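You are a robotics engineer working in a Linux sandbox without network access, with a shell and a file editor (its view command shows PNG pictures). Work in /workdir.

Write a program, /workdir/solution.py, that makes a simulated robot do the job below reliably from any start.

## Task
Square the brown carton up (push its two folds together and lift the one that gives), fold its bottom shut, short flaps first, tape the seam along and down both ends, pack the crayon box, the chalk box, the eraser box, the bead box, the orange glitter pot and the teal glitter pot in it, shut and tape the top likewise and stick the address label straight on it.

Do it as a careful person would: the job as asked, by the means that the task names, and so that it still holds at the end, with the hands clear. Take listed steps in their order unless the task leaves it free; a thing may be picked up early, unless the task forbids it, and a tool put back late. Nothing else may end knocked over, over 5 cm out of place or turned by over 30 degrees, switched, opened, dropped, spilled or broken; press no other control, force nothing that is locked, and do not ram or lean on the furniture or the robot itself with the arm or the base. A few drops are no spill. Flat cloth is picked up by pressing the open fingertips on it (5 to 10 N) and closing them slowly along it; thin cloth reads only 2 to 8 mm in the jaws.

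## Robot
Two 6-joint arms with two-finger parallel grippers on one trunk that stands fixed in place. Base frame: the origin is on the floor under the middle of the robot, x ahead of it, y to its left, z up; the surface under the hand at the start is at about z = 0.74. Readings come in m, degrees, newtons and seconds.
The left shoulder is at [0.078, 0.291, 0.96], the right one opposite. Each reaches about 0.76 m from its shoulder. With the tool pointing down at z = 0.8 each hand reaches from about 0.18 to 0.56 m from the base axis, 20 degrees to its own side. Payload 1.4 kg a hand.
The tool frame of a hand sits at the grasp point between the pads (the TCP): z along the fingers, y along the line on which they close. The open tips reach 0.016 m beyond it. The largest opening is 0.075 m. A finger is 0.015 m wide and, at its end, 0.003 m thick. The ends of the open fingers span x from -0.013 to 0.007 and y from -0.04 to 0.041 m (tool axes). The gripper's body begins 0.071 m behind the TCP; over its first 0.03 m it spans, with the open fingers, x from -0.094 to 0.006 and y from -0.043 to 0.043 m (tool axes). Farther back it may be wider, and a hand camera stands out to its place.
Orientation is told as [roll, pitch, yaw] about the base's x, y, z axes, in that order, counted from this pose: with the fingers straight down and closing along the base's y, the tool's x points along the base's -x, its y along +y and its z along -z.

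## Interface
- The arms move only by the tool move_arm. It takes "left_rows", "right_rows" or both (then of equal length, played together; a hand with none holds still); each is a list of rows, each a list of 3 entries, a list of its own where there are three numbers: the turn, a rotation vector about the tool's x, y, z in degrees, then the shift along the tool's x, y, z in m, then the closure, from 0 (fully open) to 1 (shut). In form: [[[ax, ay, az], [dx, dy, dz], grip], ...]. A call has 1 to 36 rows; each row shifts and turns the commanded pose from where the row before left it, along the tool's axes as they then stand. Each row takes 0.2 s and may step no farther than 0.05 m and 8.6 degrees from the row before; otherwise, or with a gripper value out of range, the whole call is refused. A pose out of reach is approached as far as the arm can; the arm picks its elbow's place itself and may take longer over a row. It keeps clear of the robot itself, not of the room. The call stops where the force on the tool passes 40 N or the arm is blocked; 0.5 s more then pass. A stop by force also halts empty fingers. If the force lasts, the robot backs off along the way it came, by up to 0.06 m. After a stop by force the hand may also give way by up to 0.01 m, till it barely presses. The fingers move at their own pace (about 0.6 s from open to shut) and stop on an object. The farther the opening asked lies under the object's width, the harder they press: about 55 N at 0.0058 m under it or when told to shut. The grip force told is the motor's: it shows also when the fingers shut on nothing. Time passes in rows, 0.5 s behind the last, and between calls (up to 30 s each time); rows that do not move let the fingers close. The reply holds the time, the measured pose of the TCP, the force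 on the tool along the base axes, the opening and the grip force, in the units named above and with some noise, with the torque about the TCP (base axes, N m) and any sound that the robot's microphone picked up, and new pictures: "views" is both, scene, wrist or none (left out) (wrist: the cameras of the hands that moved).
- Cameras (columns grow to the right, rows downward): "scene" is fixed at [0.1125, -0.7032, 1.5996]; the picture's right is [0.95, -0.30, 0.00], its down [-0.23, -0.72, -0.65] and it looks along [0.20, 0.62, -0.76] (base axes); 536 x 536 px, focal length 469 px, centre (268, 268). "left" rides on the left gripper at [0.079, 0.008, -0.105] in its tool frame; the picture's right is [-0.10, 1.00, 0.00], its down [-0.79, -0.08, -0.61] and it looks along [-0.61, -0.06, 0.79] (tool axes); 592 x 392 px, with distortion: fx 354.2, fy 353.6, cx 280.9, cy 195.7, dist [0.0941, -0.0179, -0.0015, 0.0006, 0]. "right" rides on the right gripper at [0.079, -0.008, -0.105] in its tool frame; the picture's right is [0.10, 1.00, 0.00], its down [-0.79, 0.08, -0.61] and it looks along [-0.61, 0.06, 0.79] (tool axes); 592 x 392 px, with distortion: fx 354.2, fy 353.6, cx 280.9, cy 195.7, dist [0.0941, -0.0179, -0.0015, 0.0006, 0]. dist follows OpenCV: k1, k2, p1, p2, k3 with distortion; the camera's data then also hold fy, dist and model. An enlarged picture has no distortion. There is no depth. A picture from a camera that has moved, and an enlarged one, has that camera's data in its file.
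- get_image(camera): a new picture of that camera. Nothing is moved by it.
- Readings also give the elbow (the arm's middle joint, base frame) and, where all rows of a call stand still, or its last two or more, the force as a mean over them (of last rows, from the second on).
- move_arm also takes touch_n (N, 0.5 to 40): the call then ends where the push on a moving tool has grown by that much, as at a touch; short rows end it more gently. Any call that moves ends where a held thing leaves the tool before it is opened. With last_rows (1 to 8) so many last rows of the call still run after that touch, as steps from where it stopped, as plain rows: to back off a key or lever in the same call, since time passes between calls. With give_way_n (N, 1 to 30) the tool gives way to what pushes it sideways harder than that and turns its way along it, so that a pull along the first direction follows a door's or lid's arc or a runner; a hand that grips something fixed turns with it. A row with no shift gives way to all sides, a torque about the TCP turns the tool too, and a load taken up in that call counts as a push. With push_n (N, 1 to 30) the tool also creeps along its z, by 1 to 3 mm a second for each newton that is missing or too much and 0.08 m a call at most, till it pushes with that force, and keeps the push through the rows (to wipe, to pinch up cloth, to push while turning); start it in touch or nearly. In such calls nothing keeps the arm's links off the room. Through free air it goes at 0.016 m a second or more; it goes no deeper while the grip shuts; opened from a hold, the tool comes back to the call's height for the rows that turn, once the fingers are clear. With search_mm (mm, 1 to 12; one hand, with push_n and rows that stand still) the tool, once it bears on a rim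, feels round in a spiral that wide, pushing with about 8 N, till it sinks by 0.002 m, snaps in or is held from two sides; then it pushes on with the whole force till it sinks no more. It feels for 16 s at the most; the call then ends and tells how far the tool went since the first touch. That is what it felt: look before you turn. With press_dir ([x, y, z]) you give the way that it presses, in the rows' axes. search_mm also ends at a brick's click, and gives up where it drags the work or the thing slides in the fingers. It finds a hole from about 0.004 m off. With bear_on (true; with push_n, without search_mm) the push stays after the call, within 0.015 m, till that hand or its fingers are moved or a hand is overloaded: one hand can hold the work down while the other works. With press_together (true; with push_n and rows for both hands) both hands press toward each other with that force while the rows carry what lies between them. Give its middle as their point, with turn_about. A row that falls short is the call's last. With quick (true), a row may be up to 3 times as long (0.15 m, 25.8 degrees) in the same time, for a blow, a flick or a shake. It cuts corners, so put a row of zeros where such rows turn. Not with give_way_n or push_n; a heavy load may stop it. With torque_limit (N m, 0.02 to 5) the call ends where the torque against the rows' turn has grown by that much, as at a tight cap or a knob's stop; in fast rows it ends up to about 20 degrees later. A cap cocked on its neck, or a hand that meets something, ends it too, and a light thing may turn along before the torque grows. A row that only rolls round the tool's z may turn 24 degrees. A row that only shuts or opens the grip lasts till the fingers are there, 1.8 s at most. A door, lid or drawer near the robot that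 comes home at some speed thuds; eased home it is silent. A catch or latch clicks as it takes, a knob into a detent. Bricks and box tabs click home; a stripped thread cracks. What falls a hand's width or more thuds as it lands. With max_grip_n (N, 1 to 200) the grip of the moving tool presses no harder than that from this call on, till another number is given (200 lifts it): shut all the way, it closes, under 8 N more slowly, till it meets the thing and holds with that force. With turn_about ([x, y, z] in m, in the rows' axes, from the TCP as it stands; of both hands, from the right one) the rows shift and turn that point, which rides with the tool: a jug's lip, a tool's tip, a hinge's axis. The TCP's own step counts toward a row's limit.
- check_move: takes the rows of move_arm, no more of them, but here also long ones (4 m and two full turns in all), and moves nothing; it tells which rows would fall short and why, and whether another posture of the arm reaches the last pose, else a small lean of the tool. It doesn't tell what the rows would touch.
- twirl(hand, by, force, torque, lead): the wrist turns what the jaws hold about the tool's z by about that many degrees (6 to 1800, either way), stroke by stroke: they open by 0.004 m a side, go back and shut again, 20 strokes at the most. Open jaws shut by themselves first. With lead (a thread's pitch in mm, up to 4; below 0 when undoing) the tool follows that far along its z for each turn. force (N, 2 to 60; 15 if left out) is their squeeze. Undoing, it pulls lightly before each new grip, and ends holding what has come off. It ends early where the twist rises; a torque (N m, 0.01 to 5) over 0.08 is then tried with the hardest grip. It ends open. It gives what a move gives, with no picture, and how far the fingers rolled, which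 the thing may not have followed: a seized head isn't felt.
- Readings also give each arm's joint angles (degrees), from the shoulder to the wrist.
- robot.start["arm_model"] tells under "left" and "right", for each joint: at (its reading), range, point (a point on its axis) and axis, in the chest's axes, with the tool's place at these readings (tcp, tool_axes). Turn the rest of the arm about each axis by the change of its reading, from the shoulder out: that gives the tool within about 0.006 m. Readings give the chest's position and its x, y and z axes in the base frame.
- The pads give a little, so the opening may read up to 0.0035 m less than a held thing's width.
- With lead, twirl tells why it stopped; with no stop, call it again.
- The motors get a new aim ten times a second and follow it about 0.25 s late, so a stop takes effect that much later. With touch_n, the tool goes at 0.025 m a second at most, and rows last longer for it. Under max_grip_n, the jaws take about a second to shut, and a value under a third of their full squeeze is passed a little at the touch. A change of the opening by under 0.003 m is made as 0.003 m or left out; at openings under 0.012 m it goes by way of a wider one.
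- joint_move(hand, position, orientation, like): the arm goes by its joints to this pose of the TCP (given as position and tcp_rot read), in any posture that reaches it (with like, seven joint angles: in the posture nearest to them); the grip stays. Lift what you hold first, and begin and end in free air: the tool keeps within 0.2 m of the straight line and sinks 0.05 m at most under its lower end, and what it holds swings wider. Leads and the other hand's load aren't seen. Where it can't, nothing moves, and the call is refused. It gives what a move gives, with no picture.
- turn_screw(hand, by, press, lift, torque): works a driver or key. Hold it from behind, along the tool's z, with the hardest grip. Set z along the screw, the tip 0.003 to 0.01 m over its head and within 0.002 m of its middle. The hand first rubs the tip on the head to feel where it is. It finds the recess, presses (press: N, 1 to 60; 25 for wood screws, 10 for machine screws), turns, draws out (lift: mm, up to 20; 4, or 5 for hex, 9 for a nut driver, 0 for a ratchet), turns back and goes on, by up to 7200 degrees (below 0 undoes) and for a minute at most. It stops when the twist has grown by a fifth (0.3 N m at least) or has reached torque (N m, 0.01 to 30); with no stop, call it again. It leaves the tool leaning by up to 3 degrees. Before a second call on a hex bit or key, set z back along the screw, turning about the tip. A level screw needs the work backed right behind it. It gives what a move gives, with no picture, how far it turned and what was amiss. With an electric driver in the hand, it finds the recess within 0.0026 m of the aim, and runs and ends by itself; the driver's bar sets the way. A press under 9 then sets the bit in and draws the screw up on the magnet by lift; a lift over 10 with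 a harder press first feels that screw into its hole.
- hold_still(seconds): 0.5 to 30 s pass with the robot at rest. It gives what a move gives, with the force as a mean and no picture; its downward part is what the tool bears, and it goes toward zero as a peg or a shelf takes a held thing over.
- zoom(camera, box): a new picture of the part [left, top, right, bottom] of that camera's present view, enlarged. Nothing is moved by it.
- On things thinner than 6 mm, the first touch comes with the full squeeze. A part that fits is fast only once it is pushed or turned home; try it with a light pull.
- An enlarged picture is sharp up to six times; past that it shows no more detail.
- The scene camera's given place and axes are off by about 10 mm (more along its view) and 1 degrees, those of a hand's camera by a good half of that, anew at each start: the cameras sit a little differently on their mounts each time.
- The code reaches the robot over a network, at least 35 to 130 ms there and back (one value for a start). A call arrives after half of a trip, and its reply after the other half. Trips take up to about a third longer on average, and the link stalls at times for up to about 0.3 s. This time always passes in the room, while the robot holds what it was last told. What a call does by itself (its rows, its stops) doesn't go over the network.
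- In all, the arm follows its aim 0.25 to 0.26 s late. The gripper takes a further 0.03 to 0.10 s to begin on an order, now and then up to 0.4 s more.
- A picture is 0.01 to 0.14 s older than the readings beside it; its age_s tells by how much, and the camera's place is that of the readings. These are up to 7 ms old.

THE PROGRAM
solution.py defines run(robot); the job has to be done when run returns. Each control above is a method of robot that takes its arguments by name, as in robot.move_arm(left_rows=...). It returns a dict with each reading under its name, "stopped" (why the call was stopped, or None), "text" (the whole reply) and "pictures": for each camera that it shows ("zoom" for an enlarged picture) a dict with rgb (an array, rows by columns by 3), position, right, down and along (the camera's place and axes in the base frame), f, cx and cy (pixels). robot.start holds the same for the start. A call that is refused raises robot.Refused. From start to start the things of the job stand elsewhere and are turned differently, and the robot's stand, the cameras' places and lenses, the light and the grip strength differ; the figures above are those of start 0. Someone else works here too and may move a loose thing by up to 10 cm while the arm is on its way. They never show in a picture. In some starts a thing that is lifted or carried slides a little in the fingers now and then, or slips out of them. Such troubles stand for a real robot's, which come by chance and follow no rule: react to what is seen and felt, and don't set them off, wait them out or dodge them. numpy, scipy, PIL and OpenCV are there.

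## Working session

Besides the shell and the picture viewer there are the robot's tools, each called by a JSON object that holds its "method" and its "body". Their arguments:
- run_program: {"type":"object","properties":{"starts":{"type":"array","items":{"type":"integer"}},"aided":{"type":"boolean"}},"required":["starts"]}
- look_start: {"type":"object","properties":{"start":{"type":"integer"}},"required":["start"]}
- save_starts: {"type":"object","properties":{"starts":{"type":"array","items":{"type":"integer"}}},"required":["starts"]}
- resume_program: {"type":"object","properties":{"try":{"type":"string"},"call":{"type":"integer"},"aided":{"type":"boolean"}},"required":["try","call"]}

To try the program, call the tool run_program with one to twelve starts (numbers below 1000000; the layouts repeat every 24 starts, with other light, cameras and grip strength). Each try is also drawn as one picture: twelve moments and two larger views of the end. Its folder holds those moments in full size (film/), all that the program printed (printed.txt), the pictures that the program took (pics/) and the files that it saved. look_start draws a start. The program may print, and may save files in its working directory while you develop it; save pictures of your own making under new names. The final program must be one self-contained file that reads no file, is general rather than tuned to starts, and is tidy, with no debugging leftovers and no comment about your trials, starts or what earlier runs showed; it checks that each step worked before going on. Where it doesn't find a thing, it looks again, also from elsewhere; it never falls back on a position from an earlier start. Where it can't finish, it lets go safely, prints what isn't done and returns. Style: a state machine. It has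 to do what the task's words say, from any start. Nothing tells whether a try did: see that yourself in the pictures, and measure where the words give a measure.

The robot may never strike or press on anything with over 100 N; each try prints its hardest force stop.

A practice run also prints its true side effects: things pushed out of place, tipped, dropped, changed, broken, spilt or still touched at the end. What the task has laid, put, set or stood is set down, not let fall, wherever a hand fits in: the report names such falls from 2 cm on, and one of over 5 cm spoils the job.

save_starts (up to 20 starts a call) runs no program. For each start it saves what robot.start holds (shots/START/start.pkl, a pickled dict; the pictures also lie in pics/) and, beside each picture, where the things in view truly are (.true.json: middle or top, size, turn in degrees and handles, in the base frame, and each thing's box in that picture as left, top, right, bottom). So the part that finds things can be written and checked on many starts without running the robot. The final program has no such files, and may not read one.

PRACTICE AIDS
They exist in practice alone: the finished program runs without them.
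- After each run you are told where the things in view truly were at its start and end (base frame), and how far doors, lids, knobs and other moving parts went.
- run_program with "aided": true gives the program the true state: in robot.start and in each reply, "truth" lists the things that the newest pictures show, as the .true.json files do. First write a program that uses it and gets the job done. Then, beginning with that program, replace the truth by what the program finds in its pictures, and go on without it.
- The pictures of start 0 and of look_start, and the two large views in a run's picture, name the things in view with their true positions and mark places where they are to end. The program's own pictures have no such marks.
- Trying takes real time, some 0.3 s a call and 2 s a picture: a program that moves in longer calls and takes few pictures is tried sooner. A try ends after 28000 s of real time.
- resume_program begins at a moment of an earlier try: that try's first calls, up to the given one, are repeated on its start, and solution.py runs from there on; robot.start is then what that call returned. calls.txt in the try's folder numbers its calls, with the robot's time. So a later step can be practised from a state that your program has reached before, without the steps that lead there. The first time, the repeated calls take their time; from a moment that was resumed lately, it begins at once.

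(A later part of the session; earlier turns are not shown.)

```bash
cd /workdir && dev/l.sh 4 0.65
```

```text
/workdir/runs/037_start14
left (-98.75841832318675, 20, 0) 12.0
right (81.24158167681325, 20, 0) 12.0
== atflaps #116 t174 wall 7
#117 t176 30 l (409,105,955) e(4,20,3) r(3,-1,1) f(0,-4,-2) w0 | r (390,-93,953) e(-5,-12,0) r(-2,1,-1) f(1,3,-3) w0
   #118 30  Kb:-6 Fb:-3 Lb:12 Rb:20 Kw:112 Lw:68 Rw:68 in (410,29,901) -97.0 F (334,38,861) tilt 90
    tube (401,1,861) yaw -97 axis (0,0,-100) th 68 n8 res 1.1
  #119 t177 move_arm !!  left hand out of reach, approached as far as the arm can: row 4 (row 4: the arm would meet the other arm; short by 0.003 m and 0.0 degrees)
#119 t177 60 l (410,82,951) e(0,0,0) r(0,0,0) f(0,0,0) w0 | r (388,-76,941) e(0,0,0) r(0,0,0) f(0,0,0) w0
   #120 60  Kb:-12 Fb:-9 Lb:22 Rb:26 Kw:119 Lw:61 Rw:61 in (435,29,901) -82.0 F (359,19,861) tilt 90
    tube (430,-9,861) yaw -82 axis (0,0,-100) th 61 n8 res 1.1
  #121 t178 move_arm !! stopped in row 1 (left hand): the arm was blocked (hand on something outside); the commanded pose is now the measured one left hand out of reach, approached as far as the arm c
#121 t178 90 l (410,84,952) e(0,0,0) r(0,0,0) f(0,0,0) w0 | r (387,-78,941) e(0,0,0) r(0,0,0) f(0,0,0) w0
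   #122 90  Kb:-12 Fb:-9 Lb:22 Rb:26 Kw:119 Lw:61 Rw:61 in (435,29,901) -82.0 F (359,19,861) tilt 90
    tube (430,-9,861) yaw -82 axis (0,0,-100) th 61 n8 res 1.1
== s90 #122 t178 wall 13
  #123 t180 move_arm !! stopped in row 3 (left hand): the arm was blocked (hand on something outside); the commanded pose is now the measured one stops so far: 2 ; stopped in row 3 (left hand): the ar
#123 t180 120 l (411,86,952) e(0,0,0) r(0,0,0) f(0,0,0) w0 | r (388,-79,941) e(0,0,0) r(0,0,0) f(0,0,0) w0
   #124 120  Kb:-12 Fb:-9 Lb:21 Rb:26 Kw:119 Lw:61 Rw:61 in (435,29,901) -82.0 F (359,19,861) tilt 90
    tube (430,-9,861) yaw -82 axis (0,0,-100) th 61 n8 res 1.1
  #125 t181 move_arm !! stopped in row 4 (left hand): the arm was blocked (hand on something outside); the commanded pose is now the measured one stops so far: 3 ; stopped in row 4 (left hand): the ar
#125 t181 150 l (412,89,952) e(0,0,0) r(0,0,0) f(0,0,0) w0 | r (388,-82,938) e(0,0,0) r(0,0,0) f(0,0,0) w0
   #126 150  Kb:-12 Fb:-8 Lb:20 Rb:27 Kw:119 Lw:61 Rw:61 in (435,29,901) -82.0 F (359,19,861) tilt 90
    tube (430,-9,861) yaw -82 axis (0,0,-100) th 61 n8 res 1.2
  #127 t182 move_arm !!  left hand out of reach, approached as far as the arm can: row 2 (row 2: the arm would meet the other arm; short by 0.011 m and 1.0 degrees) ; right hand out of reach, approach
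   #128 off  Kb:-12 Fb:-8 Lb:20 Rb:27 Kw:119 Lw:61 Rw:61 in (435,29,901) -82.0 F (359,19,861) tilt 90
    tube (431,-9,861) yaw -82 axis (0,0,-100) th 61 n8 res 1.3
== off #128 t182 wall 19
  #129 t193 hold_still !!  stops so far: 3
   #130 10s  Kb:-12 Fb:-8 Lb:20 Rb:27 Kw:119 Lw:61 Rw:61 in (435,29,901) -82.0 F (359,19,861) tilt 90
end #130 t193 wall 29
```

View /workdir/tmp/m.png

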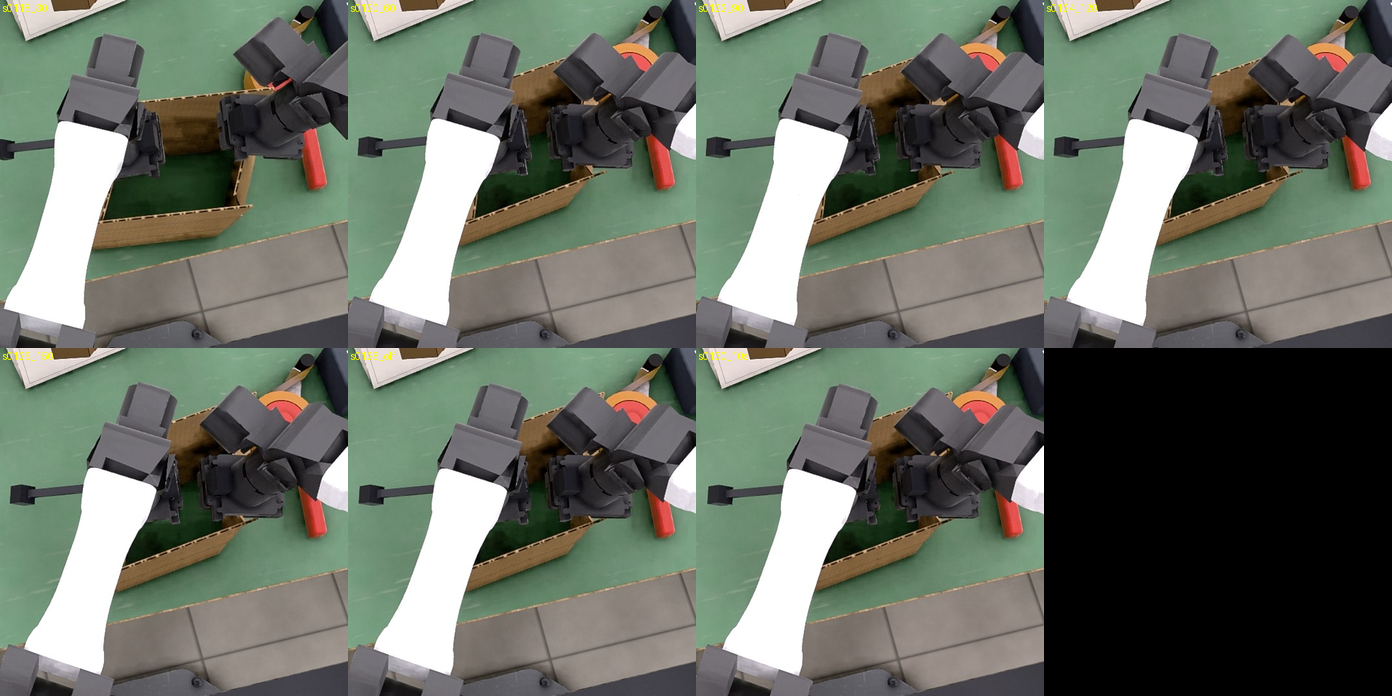

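```bash
cd /workdir
cat >> dev/fl.py <<'EOF'
def other_gap(body,hand,ways,width=0):
    arm=body.arms[hand]; q=arm.all_angles([p for w in ways for p in w]); m,r=arm.balls(q,width); o=body.other(hand); t,tr=o.balls(o.aim)
    g=(np.linalg.norm(m[:,:,None]-t[0],axis=-1)-r[:,None]-tr).min((1,2)); return 1000*g.reshape(len(ways),-1).min(1)
def plan_fold(body,h,H,ang,r,y,obs,cands=None):
    """fingertip path on a flap; orientation interpolates from o0 to o1"""
    pts=[on_flap(H,a,r,y=y) for a in ang]
    opts=[(az,tl,ro) for az in range(-180,180,20) for tl in (10,20,30,40,50) for ro in range(-180,180,30)]
    Rs=[pointing(*o) for o in opts]
    cost=[]
    for a,p in zip(ang,pts):
        P=[tip_at(p,R) for R in Rs]
        e=body.ease(h,[[x] for x in P],obs,0)
        ok=np.nonzero(e>-5)[0]
        m,rad=body.arms[h].balls(body.arms[h].all_angles([P[k] for k in ok]),0)
        own=(distance_to(flap_block(H,a,.072),m)-rad)[:,[k for k in range(len(rad)) if k not in (9,14)]].min(1)
        e[ok]=np.minimum(e[ok],np.minimum(1000*own+8,other_gap(body,h,[[P[k]] for k in ok])-25))
        cost.append(np.maximum(10-e,0)**2)
    D=np.array([Rotation.from_matrix(R.T@np.array(Rs)).magnitude() for R in Rs]); D=(np.degrees(D)/10)**2
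    total=cost[0]; back=[]
    for c in cost[1:]:
        t=total[:,None]+D; back.append(t.argmin(0)); total=t.min(0)+c
    k=int(total.argmin()); ks=[k]
    for b in back[::-1]: k=int(b[k]); ks.append(k)
    ks=ks[::-1]; log(h,[(a,opts[k],round(10-c[k]**.5)) for a,k,c in zip(ang,ks,cost)])
    return [tip_at(p,Rs[k]) for p,k in zip(pts,ks)]
EOF
cat > dev/e28b.py <<'EOF'
def experiment(job, body, state):
    T=job.T; c=T.p
    snap('lying',c,.33); T,th,_=tube_truth(T)
    body.obstacles['tube']=block(T,(-.13,-.125,-.08),(.15,.125,.08))
    E=level(.40,0,TABLE,-20)
    K,EK,(b,sk,sd,ln),e=plan_pinch(body,'left',T,th,E,.02); log(b,sk,sd,ln,e)
    P=pinch(K,b,sk,sd,.02); V=K.R[:,1]
    body.travel('left',P.shifted(-.06*V+.06*Z),0); body.move(left=P.shifted(-.06*V-.008*Z)); body.settle('left')
    body.move(left=[P.shifted(-.005*Z),P,1,1,1,1],speed=.06); arms('shut')
    body.obstacles.pop('tube')
    body.move(left=[pinch(Q,bb,sk,sd,.02) for Q,bb in lift_path(K,EK,b,ln,[.15,.25,.35,.42,.5,.6,.7,.8,.9,1])],speed=.1,spin=30); body.settle('left'); arms('stood',['left']); snap('stood',c,.33); T,th,_=tube_truth(Pose(E.p+.12*Z,E.R@rot(X,-90)),th)
    job.T=T; job.th=th; checkpoint('stood')
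    S=stand_frame(T); c=S.p+.14*Z
    S=S.shifted(S.R@vec(.0768*cos(th),.0768*(sin(th)-1),0))
    body.obstacles['tube']=block(S,(-.165,-.08,0),(.11,.08,.245))
    ang=[0,15,30,45,60,75,90,105,120,135,150,165]; H=hinge(S,90,'L')
    way=plan_fold(body,'right',H,ang,.055,-.025,[flap_block(hinge(S,90,k),0,.105) for k in 'FK'])
    body.travel('right',way[0].shifted(-.07*H.R[:,0]),1); body.settle('right')
    for ks in ([0],[1,2],[3,4],[5,6],[7,8],[9,10,11]):
        body.move(right=[way[k] for k in ks],speed=.06); arms(ang[ks[-1]]); snap(ang[ks[-1]],c,.25); tube_truth(T,th)
    job.S=S; checkpoint('over')
    body.move(right=[way[k] for k in (10,9,8,7,6,5,4,3)]+[way[3].shifted(.05*Z-.03*H.R[:,0])],speed=.08)
    snap('off',c,.25); tube_truth(T,th); checkpoint('off')
EOF
cat dev/sq2.py dev/fl.py dev/e28b.py > dev/e28.py; dev/b.sh dev/e28.py runs/035_start14/ck_0088_lying.pkl
```

```text
resume: runs/035_start14/ck_0088_lying.pkl
```

{"method": "resume_program", "body": {"try": "035_start14", "call": 88, "aided": true}}

```text
start 14: the program ran to its end; ended at 192 s after 30 calls; force stops 0; side effects: mailing left bottom is still touched; mailing back bottom is still touched; picture: runs/038_start14/film.png
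truly, at the start (base frame, m): brown carton middle [0.458, 0.111, 0.742], turned -97.0 degrees; crayon box middle [0.397, 0.357, 0.75], turned -139.0 degrees; brown carton inside top [0.419, 0.116, 0.818], turned -97.0 degrees; chalk box middle [0.515, 0.395, 0.752], turned -133.0 degrees; eraser box middle [0.652, 0.281, 0.754], turned -88.0 degrees; bead box middle [0.668, 0.488, 0.755], turned 157.0 degrees; orange glitter pot middle [0.612, 0.379, 0.761], turned -89.0 degrees; teal glitter pot middle [0.458, 0.507, 0.761], turned 27.0 degrees; address label middle [0.58, -0.406, 0.815], turned -89.0 degrees; brown carton back bottom flap middle [0.357, -0.027, 0.751], turned to 0.0 degrees (shut 90.0, open 0.0); brown carton back wall middle [0.44, -0.037, 0.751], turned to 178.0 degrees (shut 90.0, open 0.0); brown carton front bottom flap middle [0.375, 0.122, 0.742], turned to 0.0 degrees (shut 90.0, open 0.0); brown carton left bottom flap middle [0.383, 0.151, 0.748], turned to 0.0 degrees (shut 90.0, open 0.0); brown carton left wall middle [0.462, 0.141, 0.748], turned to 2.0 degrees (shut 90.0, open 0.0); brown carton back top flap middle [0.523, -0.048, 0.751], turned to 0.0 degrees (shut 90.0, open 0.0); brown carton front top flap middle [0.542, 0.101, 0.742], turned to 0.0 degrees (shut 90.0, open 0.0)
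truly, at the end (base frame, m): brown carton middle [0.399, -0.091, 0.875], turned -19.0 degrees; crayon box middle [0.397, 0.357, 0.75], turned -139.0 degrees; brown carton inside top [0.426, -0.015, 0.908], turned -19.0 degrees; chalk box middle [0.515, 0.395, 0.752], turned -133.0 degrees; eraser box middle [0.652, 0.281, 0.754], turned -88.0 degrees; bead box middle [0.668, 0.488, 0.755], turned 157.0 degrees; orange glitter pot middle [0.612, 0.379, 0.761], turned -89.0 degrees; teal glitter pot middle [0.458, 0.507, 0.761], turned 27.0 degrees; address label middle [0.58, -0.406, 0.815], turned -89.0 degrees; brown carton back bottom flap middle [0.467, 0.063, 0.943], turned to -10.8 degrees (shut 90.0, open 0.0); brown carton left bottom flap middle [0.34, 0.018, 0.947], turned to 12.5 degrees (shut 90.0, open 0.0); brown carton back wall middle [0.462, 0.049, 0.861], turned to 95.2 degrees (shut 90.0, open 0.0); brown carton front bottom flap middle [0.402, -0.083, 0.959], turned to -0.4 degrees (shut 90.0, open 0.0); brown carton right bottom flap middle [0.534, -0.049, 0.948], turned to -0.0 degrees (shut 90.0, open 0.0); brown carton left wall middle [0.33, 0.015, 0.868], turned to 84.8 degrees (shut 90.0, open 0.0); brown carton right wall middle [0.532, -0.056, 0.868], turned to 84.8 degrees (shut 90.0, open 0.0)
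truly, parts that move: brown carton back bottom flap turns from 90 (shut) to 0 (open) degrees: 0 at the start, -23 to 0 on the way, -10.8 at the end; brown carton back wall turns from 90 (shut) to 0 (open) degrees: 178 at the start, 47.8 to 178 on the way, 95.2 at the end; brown carton front bottom flap turns from 90 (shut) to 0 (open) degrees: 0 at the start, -0.4 to 0 on the way, -0.4 at the end; brown carton left bottom flap turns from 90 (shut) to 0 (open) degrees: 0 at the start, 0 to 27.7 on the way, 12.5 at the end; brown carton left wall turns from 90 (shut) to 0 (open) degrees: 2 at the start, 2 to 132.2 on the way, 84.8 at the end; brown carton back top flap turns from 90 (shut) to 0 (open) degrees: 0 at the start, 0 to 0 on the way, 0 at the end; brown carton front top flap turns from 90 (shut) to 0 (open) degrees: 0 at the start, 0 to 0 on the way, 0 at the end; brown carton left top flap turns from 90 (shut) to 0 (open) degrees: 0 at the start, -2.8 to 0 on the way, -2.8 at the end
```

```bash
cd /workdir && sed -i 's/cut -c1-200/cut -c1-330/' dev/l.sh; dev/l.sh 4 0.65 stood '_[0-9]' off
```

```text
/workdir/runs/038_start14
   #89 lying  Kb:0 Fb:0 Lb:-0 Kt:0 Lt:-0 Kw:109 Lw:71 in (409,57,818) -98.0 F (448,51,742) tilt 0
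    tube (445,27,815) yaw -98 axis (99,-14,0) th 71 n8 res 0.9
35 30 1 15 13.03904614066196
#95 t152 shut l (364,-23,920) e(2,-6,12) r(-1,-2,-1) f(2,-2,-3) w2 | r (243,-563,930) e(1,-1,-4) r(0,0,0) f(-1,0,2) w0
#99 t162 stood l (483,52,955) e(2,-5,13) r(-2,-2,0) f(4,0,-11) w2
   #100 stood  Kb:-13 Fb:0 Lb:-0 Rb:-0 Kt:0 Kw:110 Rw:70 in (381,4,905) -21.0 F (352,-70,869) tilt 93
    tube (401,-11,865) yaw -21 axis (-2,-5,-100) th 70 n8 res 0.7
== stood #100 t162 wall 23
right [(0, (0, 40, -90), 10), (15, (0, 30, -90), 10), (30, (0, 20, -90), 10), (45, (0, 20, -90), 10), (60, (0, 20, -90), 10), (75, (0, 20, -90), 10), (90, (20, 20, -60), 10), (105, (20, 20, -60), 10), (120, (40, 20, -30), 9), (135, (120, 30, 60), 6), (150, (120, 30, 60), 6), (165, (120, 30, 60), 6)]
#105 t178 0 l (483,54,955) e(3,-4,13) r(-2,-2,0) f(4,-1,-12) w2 | r (311,-11,954) e(-1,-3,-4) r(0,1,-1) f(2,1,-2) w0
   #106 0  Kb:-12 Fb:0 Lb:0 Rb:-0 Kw:87 Lw:93 Rw:93 in (431,-23,906) -21.0 F (403,-97,872) tilt 94
    tube (427,-24,866) yaw -21 axis (-2,-6,-100) th 93 n8 res 0.6
#107 t179 30 l (483,54,955) e(3,-4,13) r(-2,-2,0) f(4,-1,-12) w2 | r (339,-19,955) e(1,-1,2) r(1,-1,-1) f(1,-1,-4) w0
   #108 30  Kb:-12 Fb:0 Lb:2 Rb:-0 Kw:75 Lw:105 Rw:105 in (464,-30,906) -21.0 F (435,-104,871) tilt 94
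    tube (443,-28,866) yaw -21 axis (-2,-6,-100) th 105 n8 res 0.7
#109 t181 60 l (483,54,955) e(3,-4,13) r(-2,-2,0) f(4,-1,-12) w2 | r (354,-27,936) e(-4,-1,2) r(0,1,0) f(4,0,-7) w0
   #110 60  Kb:-12 Fb:0 Lb:2 Rb:-0 Lt:0 Kw:66 Lw:114 in (488,-30,905) -21.0 F (459,-104,870) tilt 94
    tube (455,-28,866) yaw -21 axis (-3,-6,-100) th 114 n8 res 1.0
#111 t182 90 l (483,54,955) e(3,-4,12) r(-2,-2,0) f(4,-1,-12) w2 | r (360,-28,906) e(-6,1,-1) r(-1,1,2) f(4,0,-6) w0
   #112 90  Kb:-13 Fb:0 Lb:10 Rb:-0 Lt:0 Kw:61 Lw:119 in (499,-29,904) -21.0 F (471,-103,868) tilt 93
    tube (461,-27,865) yaw -21 axis (-2,-5,-100) th 119 n8 res 1.3
#113 t184 120 l (484,55,955) e(4,-3,12) r(-2,-2,0) f(4,-1,-12) w2 | r (353,-15,884) e(-8,12,5) r(1,0,4) f(3,-1,-5) w0
   #114 120  Kb:-13 Fb:0 Lb:17 Rb:-0 Lt:0 Kw:61 Lw:119 in (501,-28,904) -21.0 F (472,-102,869) tilt 93
    tube (462,-26,865) yaw -21 axis (-2,-6,-100) th 119 n8 res 1.2
#115 t187 165 l (493,53,954) e(13,-5,12) r(-3,-3,2) f(3,-1,-11) w3 | r (336,9,895) e(5,25,44) r(9,-4,4) f(0,0,-8) w0
   #116 165  Kb:-17 Fb:0 Lb:28 Rb:-0 Lt:-3 Kw:53 Lw:127 in (533,-23,901) -19.0 F (508,-95,861) tilt 90
    tube (485,-22,861) yaw -19 axis (0,-1,-100) th 127 n8 res 0.9
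== over #116 t187 wall 68
   #118 off  Kb:-11 Fb:-0 Lb:12 Rb:-0 Kw:95 Lw:85 Rw:85 in (426,-15,908) -19.0 F (399,-91,875) tilt 95
    tube (431,-21,868) yaw -19 axis (-3,-9,-100) th 85 n8 res 0.7
== off #118 t192 wall 76
end #118 t192 wall 76
```

View /workdir/tmp/m.png

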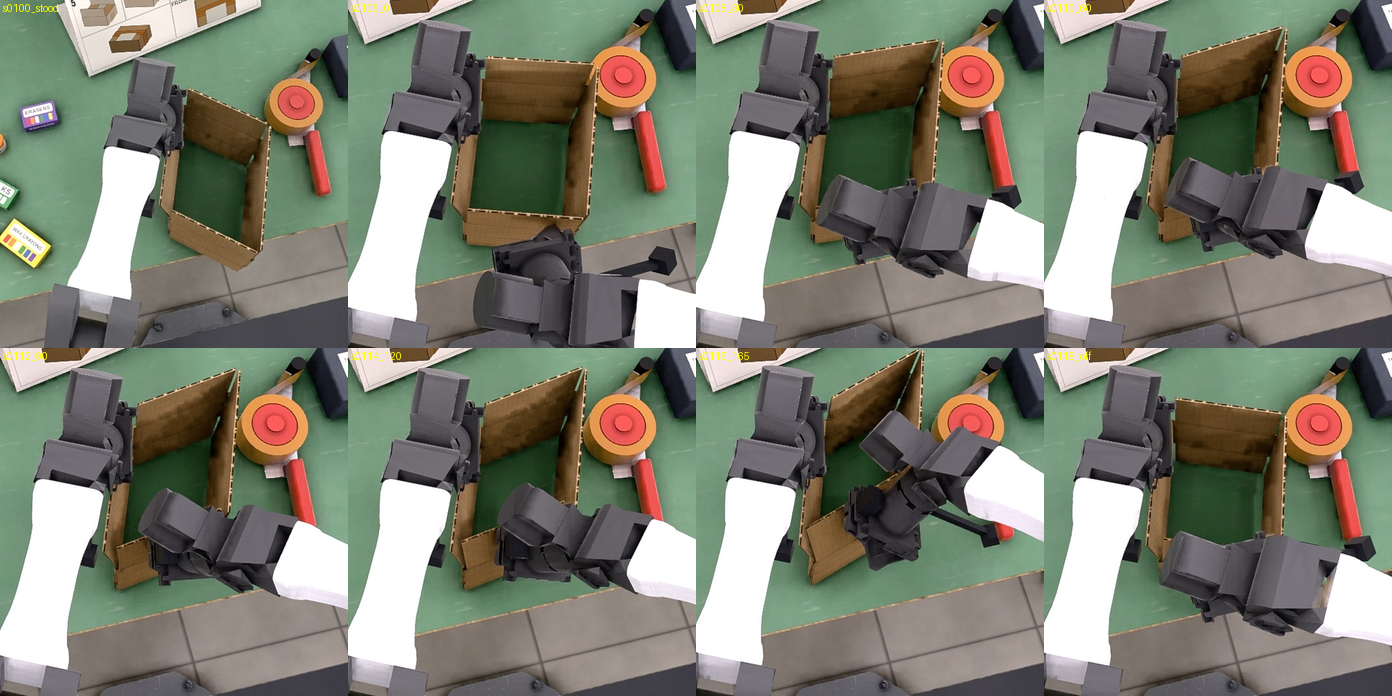

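```bash
cd /workdir
cat > dev/e29b.py <<'EOF'
def experiment(job, body, state):
    T=job.T; S=stand_frame(T); th=67; c=S.p+.14*Z
    body.obstacles['tube']=block(S,(-.135,-.08,0),(.135,.08,.245)); body.move(left=body.left.aimed.shifted(.04*Z+.02*Y))
    H={'left':hinge(S,90,'L'),'right':hinge(S,90,'R')}
    def P(h,a,back=0): return tip_at(on_flap(H[h],a,.055,.006)-back*H[h].R[:,0],pointing(H[h].yaw,np.interp(a,[90,135,170],[42,33,15]),0))
    for h in HANDS: log([round(body.arms[h].room(P(h,a))) for a in (0,45,90,135)]); body.travel(h,P(h,0,.035),0)
    body.settle('left','right'); checkpoint('atflaps')
    for aa in ([0],[10,20],[30,45],[60,75,90],[105,120],[135,150]):
        body.move([P('left',a) for a in aa],[P('right',a) for a in aa],speed=.05); arms(aa[-1]); snap(aa[-1],c,.25); tube_truth(T,th)
        if aa[-1]==90: checkpoint('s90')
    checkpoint('over')
    body.move(*[[P(h,a) for a in (135,120,105,90,75,60,45,30)]+[P(h,30,.03).shifted(.04*Z)] for h in HANDS],speed=.08)
    snap('off',c,.25); tube_truth(T,th); checkpoint('off'); body.wait(10); snap('10s',c,.25)
EOF
cat dev/fl.py dev/e29b.py > dev/e29.py; dev/b.sh dev/e29.py runs/035_start14/ck_0110_free.pkl
```

```text
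resume: runs/035_start14/ck_0110_free.pkl
```

{"method": "resume_program", "body": {"try": "035_start14", "call": 110, "aided": true}}

```text
start 14: the program ran to its end; ended at 197 s after 22 calls; force stops 0; side effects: none; picture: runs/039_start14/film.png
truly, at the start (base frame, m): brown carton middle [0.458, 0.111, 0.742], turned -97.0 degrees; crayon box middle [0.397, 0.357, 0.75], turned -139.0 degrees; brown carton inside top [0.419, 0.116, 0.818], turned -97.0 degrees; chalk box middle [0.515, 0.395, 0.752], turned -133.0 degrees; eraser box middle [0.652, 0.281, 0.754], turned -88.0 degrees; bead box middle [0.668, 0.488, 0.755], turned 157.0 degrees; orange glitter pot middle [0.612, 0.379, 0.761], turned -89.0 degrees; teal glitter pot middle [0.458, 0.507, 0.761], turned 27.0 degrees; address label middle [0.58, -0.406, 0.815], turned -89.0 degrees; brown carton back bottom flap middle [0.357, -0.027, 0.751], turned to 0.0 degrees (shut 90.0, open 0.0); brown carton back wall middle [0.44, -0.037, 0.751], turned to 178.0 degrees (shut 90.0, open 0.0); brown carton front bottom flap middle [0.375, 0.122, 0.742], turned to 0.0 degrees (shut 90.0, open 0.0); brown carton left bottom flap middle [0.383, 0.151, 0.748], turned to 0.0 degrees (shut 90.0, open 0.0); brown carton left wall middle [0.462, 0.141, 0.748], turned to 2.0 degrees (shut 90.0, open 0.0); brown carton back top flap middle [0.523, -0.048, 0.751], turned to 0.0 degrees (shut 90.0, open 0.0); brown carton front top flap middle [0.542, 0.101, 0.742], turned to 0.0 degrees (shut 90.0, open 0.0)
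truly, at the end (base frame, m): brown carton middle [0.325, -0.012, 0.861], turned -18.0 degrees; crayon box middle [0.397, 0.357, 0.75], turned -139.0 degrees; brown carton inside top [0.348, 0.061, 0.901], turned -18.0 degrees; chalk box middle [0.515, 0.395, 0.752], turned -133.0 degrees; eraser box middle [0.652, 0.281, 0.754], turned -88.0 degrees; bead box middle [0.668, 0.488, 0.755], turned 157.0 degrees; orange glitter pot middle [0.612, 0.379, 0.761], turned -89.0 degrees; teal glitter pot middle [0.458, 0.507, 0.761], turned 27.0 degrees; address label middle [0.58, -0.406, 0.815], turned -89.0 degrees; brown carton back bottom flap middle [0.454, 0.075, 0.945], turned to -6.0 degrees (shut 90.0, open 0.0); brown carton front bottom flap middle [0.325, -0.011, 0.945], turned to 1.4 degrees (shut 90.0, open 0.0); brown carton back wall middle [0.453, 0.071, 0.861], turned to 130.2 degrees (shut 90.0, open 0.0); brown carton right bottom flap middle [0.489, -0.003, 0.941], turned to 1.4 degrees (shut 90.0, open 0.0); brown carton left bottom flap middle [0.288, 0.063, 0.941], turned to 0.0 degrees (shut 90.0, open 0.0); brown carton right wall middle [0.49, -0.004, 0.861], turned to 49.8 degrees (shut 90.0, open 0.0); brown carton left wall middle [0.288, 0.063, 0.861], turned to 49.8 degrees (shut 90.0, open 0.0)
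truly, parts that move: brown carton back bottom flap turns from 90 (shut) to 0 (open) degrees: 0 at the start, -7.3 to 0 on the way, -6 at the end; brown carton back wall turns from 90 (shut) to 0 (open) degrees: 178 at the start, 112.8 to 178 on the way, 130.2 at the end; brown carton front bottom flap turns from 90 (shut) to 0 (open) degrees: 0 at the start, -0.2 to 1.4 on the way, 1.4 at the end; brown carton left bottom flap turns from 90 (shut) to 0 (open) degrees: 0 at the start, -0.1 to 2.2 on the way, 0 at the end; brown carton left wall turns from 90 (shut) to 0 (open) degrees: 2 at the start, 2 to 67.2 on the way, 49.8 at the end; brown carton back top flap turns from 90 (shut) to 0 (open) degrees: 0 at the start, 0 to 0 on the way, 0 at the end; brown carton front top flap turns from 90 (shut) to 0 (open) degrees: 0 at the start, 0 to 2 on the way, 2 at the end; brown carton right bottom flap turns from 90 (shut) to 0 (open) degrees: 0 at the start, 0 to 1.7 on the way, 1.4 at the end
```

```bash
cd /workdir && dev/l.sh 4 0.65
```

```text
/workdir/runs/039_start14
[21, 29, 37, 42]
[41, 44, 45, 52]
== atflaps #116 t174 wall 6
#117 t175 0 l (417,113,961) e(0,0,2) r(0,-1,0) f(1,0,0) w75 | r (376,-113,956) e(-6,-3,-3) r(-1,1,0) f(2,3,-4) w75
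   #118 0  Kb:-6 Fb:0 Lb:0 Rb:0 Kw:113 Lw:67 Rw:67 in (402,30,901) -90.0 F (325,30,861) tilt 90
    tube (396,1,861) yaw -90 axis (0,0,-100) th 67 n8 res 1.4
#119 t176 20 l (414,96,959) e(0,2,2) r(0,-1,0) f(1,-1,-1) w75 | r (379,-94,954) e(-6,-3,-3) r(-1,1,0) f(2,3,-3) w75
   #120 20  Kb:-6 Fb:0 Lb:1 Rb:1 Kw:113 Lw:67 Rw:67 in (385,29,901) -65.0 F (315,-4,861) tilt 90
    tube (392,-1,861) yaw -65 axis (0,0,-100) th 67 n8 res 0.9
#121 t177 45 l (410,76,951) e(-1,3,4) r(0,-1,0) f(1,-2,-2) w75 | r (387,-73,945) e(-2,-3,-1) r(-1,0,0) f(1,3,-4) w75
   #122 45  Kb:-6 Fb:0 Lb:2 Rb:2 Kw:131 Lw:49 Rw:49 in (369,46,901) -41.0 F (318,-12,861) tilt 90
    tube (394,-1,861) yaw -42 axis (0,0,-100) th 49 n8 res 1.8
#123 t179 90 l (406,56,913) e(-2,3,4) r(0,0,1) f(2,-3,-5) w75 | r (391,-54,909) e(-1,-4,-1) r(-1,0,-1) f(2,4,-5) w75
   #124 90  Kb:-7 Fb:-0 Lb:2 Rb:2 Kw:143 Lw:37 Rw:37 in (351,50,901) -24.0 F (320,-20,861) tilt 90
    tube (394,-1,861) yaw -24 axis (0,0,-100) th 37 n8 res 1.8
== s90 #124 t179 wall 14
#125 t181 120 l (410,54,890) e(2,-3,9) r(-2,0,1) f(2,-3,-9) w75 | r (391,-52,890) e(0,2,8) r(1,0,0) f(1,3,-8) w75
   #126 120  Kb:-7 Fb:0 Lb:1 Rb:2 Kw:152 Lw:28 Rw:28 in (346,57,901) -18.0 F (322,-16,861) tilt 90
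    tube (397,-1,861) yaw -18 axis (0,0,-100) th 28 n8 res 2.1
#127 t183 150 l (419,64,883) e(7,-11,24) r(-5,-1,0) f(1,-3,-14) w75 | r (393,-54,885) e(4,18,26) r(6,-2,1) f(2,2,-14) w75
   #128 150  Kb:-6 Fb:1 Lb:-0 Rb:2 Kw:162 Lw:18 Rw:18 in (343,68,901) -15.0 F (323,-6,861) tilt 90
    tube (399,0,861) yaw -15 axis (0,0,-100) th 18 n8 res 2.2
== over #128 t183 wall 18
   #130 off  Kb:-6 Fb:1 Lb:0 Rb:1 Kw:130 Lw:50 Rw:50 in (348,61,901) -18.0 F (325,-12,861) tilt 90
    tube (389,30,861) yaw -18 axis (0,0,-100) th 50 n8 res 1.2
== off #130 t186 wall 21
   #132 10s  Kb:-6 Fb:1 Lb:0 Rb:1 Kw:130 Lw:50 Rw:50 in (348,61,901) -18.0 F (325,-12,861) tilt 90
end #132 t197 wall 27
```

View /workdir/tmp/m.png

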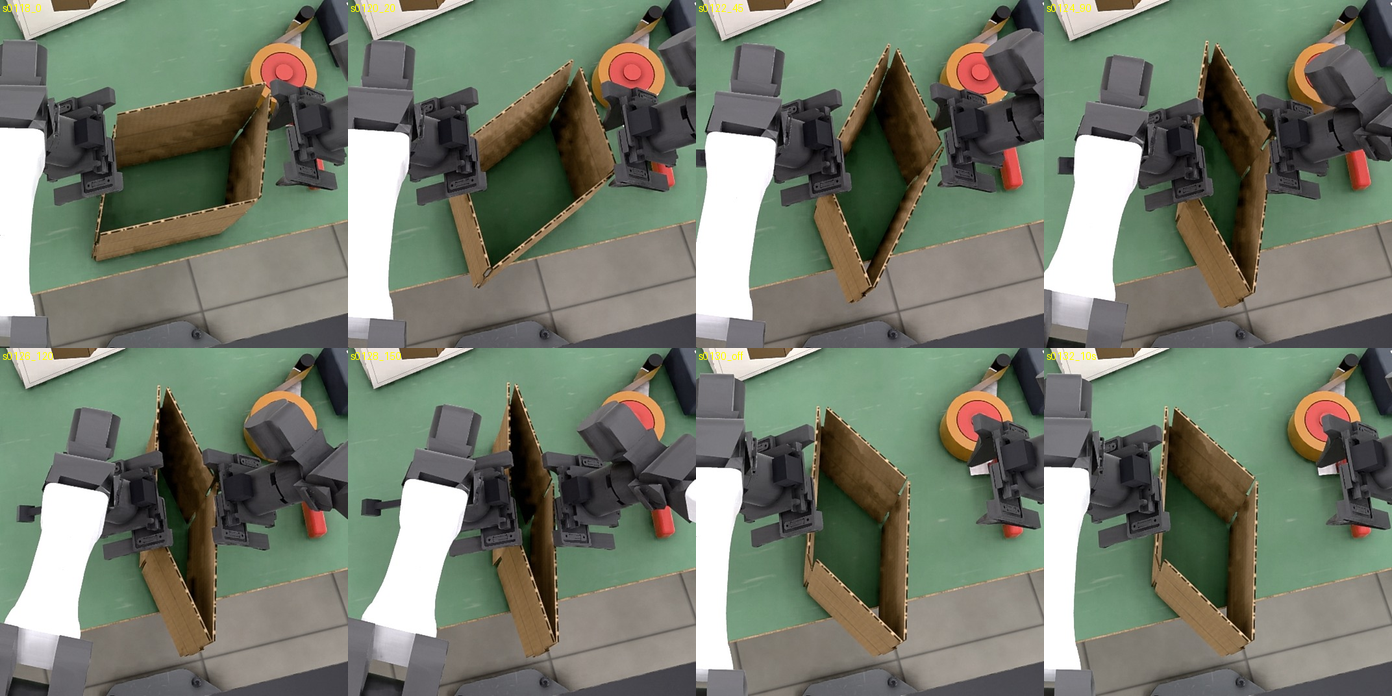

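```bash
cd /workdir
cat > dev/e30b.py <<'EOF'
def experiment(job, body, state):
    T=job.T; th=job.th; S=stand_frame(T); c=S.p+.14*Z
    L=body.left; L.lead=np.zeros(6); body.move(left=L.aimed.shifted(.008*Z)); arms('eased',['left']); snap('eased',c,.25); T,th,_=tube_truth(T,th); S=stand_frame(T)
    S=S.shifted(S.R@vec(.0768*cos(th),.0768*(sin(th)-1),0))
    body.obstacles['tube']=block(S,(-.165,-.08,0),(.11,.08,.245))
    ang=[0,15,30,45,60,75,90,105,120,135,150]; H=hinge(S,90,'L')
    way=plan_fold(body,'right',H,ang,.055,.055,[flap_block(hinge(S,90,k),0,.105) for k in 'FK'])
    body.travel('right',way[0].shifted(-.04*H.R[:,0]),1); body.settle('right')
    for ks in ([0],[1],[2],[3,4],[5,6],[7,8],[9,10]):
        body.move(right=[way[k] for k in ks],speed=.06); arms(ang[ks[-1]]); snap(ang[ks[-1]],c,.25); tube_truth(T,th)
    job.S=S; checkpoint('over')
    body.move(right=[way[k] for k in (9,8,7,6,5,4,3)]+[way[3].shifted(.05*Z-.03*H.R[:,0])],speed=.08)
    snap('off',c,.25); tube_truth(T,th); checkpoint('off')
EOF
cat dev/fl.py dev/e30b.py > dev/e30.py; dev/b.sh dev/e30.py runs/038_start14/ck_0100_stood.pkl
```

```text
resume: runs/038_start14/ck_0100_stood.pkl
```

{"method": "resume_program", "body": {"try": "038_start14", "call": 100, "aided": true}}

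```text
start 14: the program ran to its end; ended at 191 s after 22 calls; force stops 0; side effects: mailing back bottom is still touched; picture: runs/040_start14/film.png
truly, at the start (base frame, m): brown carton middle [0.458, 0.111, 0.742], turned -97.0 degrees; crayon box middle [0.397, 0.357, 0.75], turned -139.0 degrees; brown carton inside top [0.419, 0.116, 0.818], turned -97.0 degrees; chalk box middle [0.515, 0.395, 0.752], turned -133.0 degrees; eraser box middle [0.652, 0.281, 0.754], turned -88.0 degrees; bead box middle [0.668, 0.488, 0.755], turned 157.0 degrees; orange glitter pot middle [0.612, 0.379, 0.761], turned -89.0 degrees; teal glitter pot middle [0.458, 0.507, 0.761], turned 27.0 degrees; address label middle [0.58, -0.406, 0.815], turned -89.0 degrees; brown carton back bottom flap middle [0.357, -0.027, 0.751], turned to 0.0 degrees (shut 90.0, open 0.0); brown carton back wall middle [0.44, -0.037, 0.751], turned to 178.0 degrees (shut 90.0, open 0.0); brown carton front bottom flap middle [0.375, 0.122, 0.742], turned to 0.0 degrees (shut 90.0, open 0.0); brown carton left bottom flap middle [0.383, 0.151, 0.748], turned to 0.0 degrees (shut 90.0, open 0.0); brown carton left wall middle [0.462, 0.141, 0.748], turned to 2.0 degrees (shut 90.0, open 0.0); brown carton back top flap middle [0.523, -0.048, 0.751], turned to 0.0 degrees (shut 90.0, open 0.0); brown carton front top flap middle [0.542, 0.101, 0.742], turned to 0.0 degrees (shut 90.0, open 0.0)
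truly, at the end (base frame, m): brown carton middle [0.366, -0.076, 0.862], turned -21.0 degrees; crayon box middle [0.397, 0.357, 0.75], turned -139.0 degrees; chalk box middle [0.515, 0.395, 0.752], turned -133.0 degrees; eraser box middle [0.652, 0.281, 0.754], turned -88.0 degrees; bead box middle [0.668, 0.488, 0.755], turned 157.0 degrees; orange glitter pot middle [0.612, 0.379, 0.761], turned -89.0 degrees; teal glitter pot middle [0.458, 0.507, 0.761], turned 27.0 degrees; address label middle [0.58, -0.406, 0.815], turned -89.0 degrees; brown carton back bottom flap middle [0.448, 0.064, 0.945], turned to -14.4 degrees (shut 90.0, open 0.0); brown carton left bottom flap middle [0.3, 0.031, 0.942], turned to -10.8 degrees (shut 90.0, open 0.0); brown carton back wall middle [0.445, 0.055, 0.862], turned to 100.3 degrees (shut 90.0, open 0.0); brown carton right bottom flap middle [0.506, -0.05, 0.942], turned to -1.0 degrees (shut 90.0, open 0.0); brown carton left wall middle [0.306, 0.028, 0.863], turned to 79.7 degrees (shut 90.0, open 0.0); brown carton front bottom flap middle [0.366, -0.078, 0.946], turned to -1.5 degrees (shut 90.0, open 0.0); brown carton right wall middle [0.505, -0.049, 0.862], turned to 79.7 degrees (shut 90.0, open 0.0); brown carton back top flap middle [0.444, 0.055, 0.778], turned to 0.9 degrees (shut 90.0, open 0.0)
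truly, parts that move: brown carton back bottom flap turns from 90 (shut) to 0 (open) degrees: 0 at the start, -23 to 0 on the way, -14.4 at the end; brown carton back wall turns from 90 (shut) to 0 (open) degrees: 178 at the start, 94.6 to 178 on the way, 100.3 at the end; brown carton front bottom flap turns from 90 (shut) to 0 (open) degrees: 0 at the start, -1.5 to 0 on the way, -1.5 at the end; brown carton left bottom flap turns from 90 (shut) to 0 (open) degrees: 0 at the start, -28.4 to 0 on the way, -10.8 at the end; brown carton left wall turns from 90 (shut) to 0 (open) degrees: 2 at the start, 2 to 85.4 on the way, 79.7 at the end; brown carton back top flap turns from 90 (shut) to 0 (open) degrees: 0 at the start, 0 to 2.1 on the way, 0.9 at the end; brown carton front top flap turns from 90 (shut) to 0 (open) degrees: 0 at the start, 0 to 0 on the way, 0 at the end; brown carton left top flap turns from 90 (shut) to 0 (open) degrees: -0 at the start, -0 to -0 on the way, 0 at the end
```

```bash
cd /workdir && dev/l.sh 5 0.55
```

```text
/workdir/runs/040_start14
#101 t163 eased l (479,54,955) e(-1,-4,5) r(-1,-1,0) f(-1,2,1) w2
   #102 eased  Kb:-13 Fb:0 Lb:-0 Rb:-0 Kt:0 Kw:110 Rw:70 in (377,7,907) -21.0 F (348,-66,872) tilt 93
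    tube (397,-7,867) yaw -21 axis (-4,-4,-100) th 70 n8 res 1.0
right [(0, (20, 50, 60), 7), (15, (20, 50, 60), 10), (30, (20, 50, 60), 10), (45, (20, 40, 60), 10), (60, (20, 40, 60), 10), (75, (20, 40, 60), 10), (90, (20, 40, 60), 10), (105, (20, 40, 60), 10), (120, (40, 30, 90), 10), (135, (80, 30, 120), 10), (150, (120, 40, 150), 9)]
#107 t176 0 l (473,57,954) e(-7,-1,4) r(0,0,-1) f(0,1,2) w2 | r (325,76,944) e(-12,6,-15) r(-1,3,3) f(6,6,-7) w0
   #108 0  Kb:-13 Fb:-1 Lb:-12 Rb:-0 Kw:122 Lw:58 Rw:58 in (350,36,902) -22.0 F (321,-36,864) tilt 91
    tube (383,10,863) yaw -22 axis (-1,-2,-100) th 58 n8 res 1.4
#109 t178 15 l (473,57,954) e(-6,-1,4) r(0,0,-1) f(0,1,1) w2 | r (338,70,937) e(-13,5,-21) r(-1,4,3) f(4,4,-5) w0
   #110 15  Kb:-13 Fb:-1 Lb:-12 Rb:-0 Kw:118 Lw:62 Rw:62 in (358,26,903) -22.0 F (329,-46,865) tilt 91
    tube (387,4,863) yaw -22 axis (-1,-2,-100) th 62 n8 res 1.2
#111 t179 30 l (474,57,954) e(-6,-1,4) r(0,0,-1) f(0,1,1) w2 | r (351,69,938) e(-12,9,-15) r(0,3,3) f(5,5,-7) w0
   #112 30  Kb:-13 Fb:-1 Lb:-12 Rb:-0 Kw:118 Lw:62 Rw:62 in (358,26,903) -22.0 F (329,-46,865) tilt 91
    tube (387,4,863) yaw -22 axis (-1,-2,-100) th 62 n8 res 1.2
#113 t180 60 l (474,57,955) e(-6,-1,4) r(0,0,-1) f(0,1,1) w2 | r (371,62,922) e(-12,10,-12) r(1,3,2) f(3,2,-5) w0
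   #114 60  Kb:-13 Fb:-1 Lb:-12 Rb:-0 Kw:118 Lw:62 Rw:62 in (358,26,903) -22.0 F (330,-46,865) tilt 91
    tube (387,4,863) yaw -22 axis (-1,-2,-100) th 62 n8 res 1.1
#115 t182 90 l (474,57,955) e(-6,-1,5) r(0,0,-1) f(0,1,1) w2 | r (377,56,893) e(-14,7,-13) r(1,4,3) f(4,3,-6) w0
   #116 90  Kb:-13 Fb:-1 Lb:-12 Rb:-0 Kw:118 Lw:62 Rw:62 in (359,26,903) -22.0 F (330,-46,865) tilt 91
    tube (388,4,863) yaw -22 axis (-1,-2,-100) th 62 n8 res 1.0
#117 t184 120 l (475,58,955) e(-5,0,5) r(0,0,-1) f(0,1,2) w2 | r (375,53,866) e(-11,2,-13) r(0,2,2) f(-2,-2,4) w0
   #118 120  Kb:-14 Fb:-1 Lb:-11 Rb:-0 Lt:0 Kw:114 Lw:66 in (365,21,901) -22.0 F (337,-51,862) tilt 90
    tube (392,3,862) yaw -22 axis (0,0,-100) th 66 n8 res 1.2
  #119 t186 move_arm !!  the right forearm leant on something, up to 7 N
#119 t186 150 l (476,61,955) e(-4,3,5) r(0,0,0) f(0,0,1) w2 | r (382,76,884) e(14,18,26) r(7,-4,0) f(-4,-6,1) w0
   #120 150  Kb:-12 Lb:-11 Rb:-12 Kt:2 Lt:0 Kw:95 Lw:85 in (410,-8,904) -20.0 F (384,-81,866) tilt 92
    tube (415,-11,864) yaw -20 axis (-2,-2,-100) th 85 n8 res 0.6
== over #120 t186 wall 40
  #121 t191 move_arm !!  the right forearm leant on something, up to 8 N
   #122 off  Kb:-14 Fb:-2 Lb:-11 Rb:-1 Kw:100 Lw:80 Rw:80 in (393,-5,902) -21.0 F (366,-76,862) tilt 90
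    tube (405,-11,862) yaw -21 axis (0,0,-100) th 80 n8 res 0.8
== off #122 t191 wall 46
end #122 t191 wall 46
```

View /workdir/tmp/m.png

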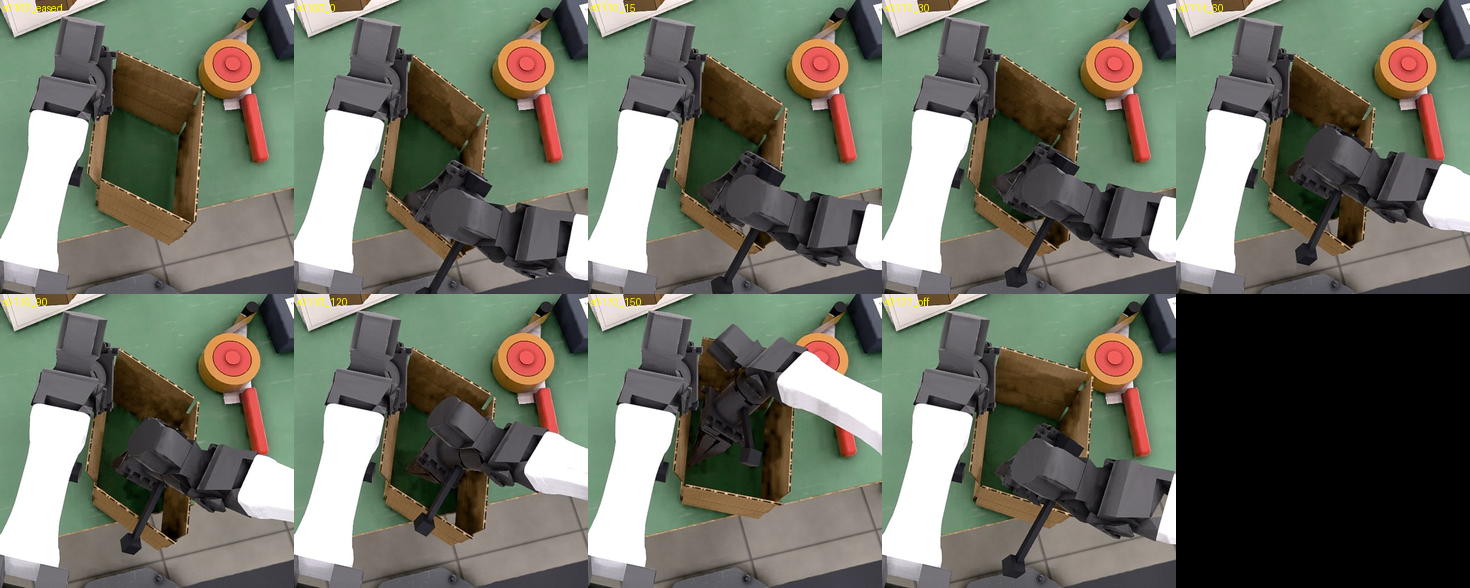

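```bash
cd /workdir && ls runs | tail -3 && cat dev/off.py
sed -n '100,108p' runs/040_start14/calls.txt | cut -c1-160
```

```text
038_start14
039_start14
040_start14
import sys,json,glob,pickle; sys.path.insert(0,'/workdir/tmp')
from lib import *
np.set_printoptions(precision=3, suppress=True, linewidth=200)
class FakeRobot:
    def __init__(s,n=12): s.start=pickle.load(open('/workdir/shots/%d/start.pkl'%n,'rb'))
def fake_body():
    b=Body(FakeRobot())
    for h,a in b.arms.items(): a.q=a.aim=a.angles(PARK[h])
    return b
def truth(n):
    T={}
    for f in sorted(glob.glob('/workdir/shots/%d/pics/*.true.json'%n)):
        j=json.load(open(f))
        for t in (j['things'] if isinstance(j,dict) else j): T[t['name']]=t
    return T
100 161.8 s zoom
101 162.9 s move_arm
102 163.0 s zoom
103 171.8 s move_arm
104 172.8 s move_arm
105 173.8 s move_arm
106 174.9 s move_arm
107 176.3 s move_arm
108 176.4 s zoom
```

```bash
cd /workdir && python3 - <<'EOF'
s=open('dev/fl.py').read()
i=s.index('def plan_fold')
s=s[:i]+'''def plan_tips(body,h,pts,obs,own,tilts=(10,20,30,40,50),tag='',width=0):
    """orientations for a fingertip path; obs[k]: blocks to keep off, own[k]: blocks only the tips may touch"""
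    opts=[(az,tl,ro) for az in range(-180,180,20) for tl in tilts for ro in range(-180,180,30)]
    Rs=[pointing(*o) for o in opts]; cost=[]; arm=body.arms[h]
    for p,ob,ow in zip(pts,obs,own):
        P=[tip_at(p,R) for R in Rs]
        e=body.ease(h,[[x] for x in P],ob,width); ok=np.nonzero(e>-5)[0]
        m,rad=arm.balls(arm.all_angles([P[k] for k in ok]),width); keep=[k for k in range(len(rad)) if k not in (9,14)]
        for b in ow: e[ok]=np.minimum(e[ok],1000*(distance_to(b,m)-rad)[:,keep].min(1)+6)
        e[ok]=np.minimum(e[ok],other_gap(body,h,[[P[k]] for k in ok],width)-25)
        cost.append(np.maximum(10-e,0)**2)
    Q=Rotation.from_matrix(Rs).as_quat(); D=(np.degrees(2*np.arccos(np.clip(np.abs(Q@Q.T),0,1)))/10)**2
    total=cost[0]; back=[]
    for c in cost[1:]:
        t=total[:,None]+D; back.append(t.argmin(0)); total=t.min(0)+c
    k=int(total.argmin()); ks=[k]
    for b in back[::-1]: k=int(b[k]); ks.append(k)
    ks=ks[::-1]; log(h,tag,' '.join('%d,%d,%d:%d'%(opts[k]+(round(10-c[k]**.5),)) for k,c in zip(ks,cost)))
    return [tip_at(p,Rs[k]) for p,k in zip(pts,ks)]
def about_back(S,th): return S.shifted(-S.R@vec(.0768*cos(th),.0768*(sin(th)-1),0))
'''
open('dev/fl.py','w').write(s)
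EOF
cat > dev/e30b.py <<'EOF'
def experiment(job, body, state):
    T=job.T; th=job.th; S=stand_frame(T); c=S.p+.14*Z
    L=body.left; L.lead=np.zeros(6); body.move(left=L.aimed.shifted(.004*Z)); arms('eased',['left']); snap('eased',c,.25); T,th,_=tube_truth(T,th); S=stand_frame(T)
    S=S.shifted(S.R@vec(.0768*cos(th),.0768*(sin(th)-1),0)-.004*Z*0+(T.p[2]-.861)*Z)
    Hs=lambda t,n='L': hinge(about_back(S,t),t,n)
    body.obstacles['tube']=block(about_back(S,th),(-.11,-.08,0),(.135,.08,.25)); body.obstacles['near']=block(Hs(th),(-.002,-.077,-.16),(.03,.077,.08))
    ang=[0,0,15,30,45,60,75,90,105,120,135,150]; ths=np.interp(ang,[0,45],[th,90])
    pts=[on_flap(Hs(t),a,.055,y=.052) for a,t in zip(ang,ths)]; pts[0]=pts[0]-.025*Hs(th).R[:,0]
    obs=[[flap_block(Hs(t,k),0,.105) for k in 'FK'] for t in ths]
    own=[[flap_block(Hs(t),a,.072),flap_block(Hs(t-10),a,.072),block(Hs(t),(-.002,-.075,-.1),(.002,.075,0))] for a,t in zip(ang,ths)]
    way=plan_tips(body,'right',pts,obs,own)
    body.travel('right',way[0].shifted(.04*Z-.01*Hs(th).R[:,0]),1); body.move(right=way[0]); body.settle('right')
    for ks in ([1],[2],[3],[4,5],[6,7],[8,9],[10,11]):
        body.move(right=[way[k] for k in ks],speed=.06); arms(ang[ks[-1]]); snap(ang[ks[-1]],c,.25); tube_truth(T,th)
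    job.S=S; checkpoint('over')
    body.move(right=[way[k] for k in (10,9,8,7,6,5,4)]+[way[4].shifted(.05*Z-.03*Hs(90).R[:,0])],speed=.08)
    snap('off',c,.25); tube_truth(T,th); checkpoint('off')
EOF
cat dev/fl.py dev/e30b.py > dev/e30.py; dev/b.sh dev/e30.py runs/038_start14/ck_0100_stood.pkl
```

```text
resume: runs/038_start14/ck_0100_stood.pkl
```

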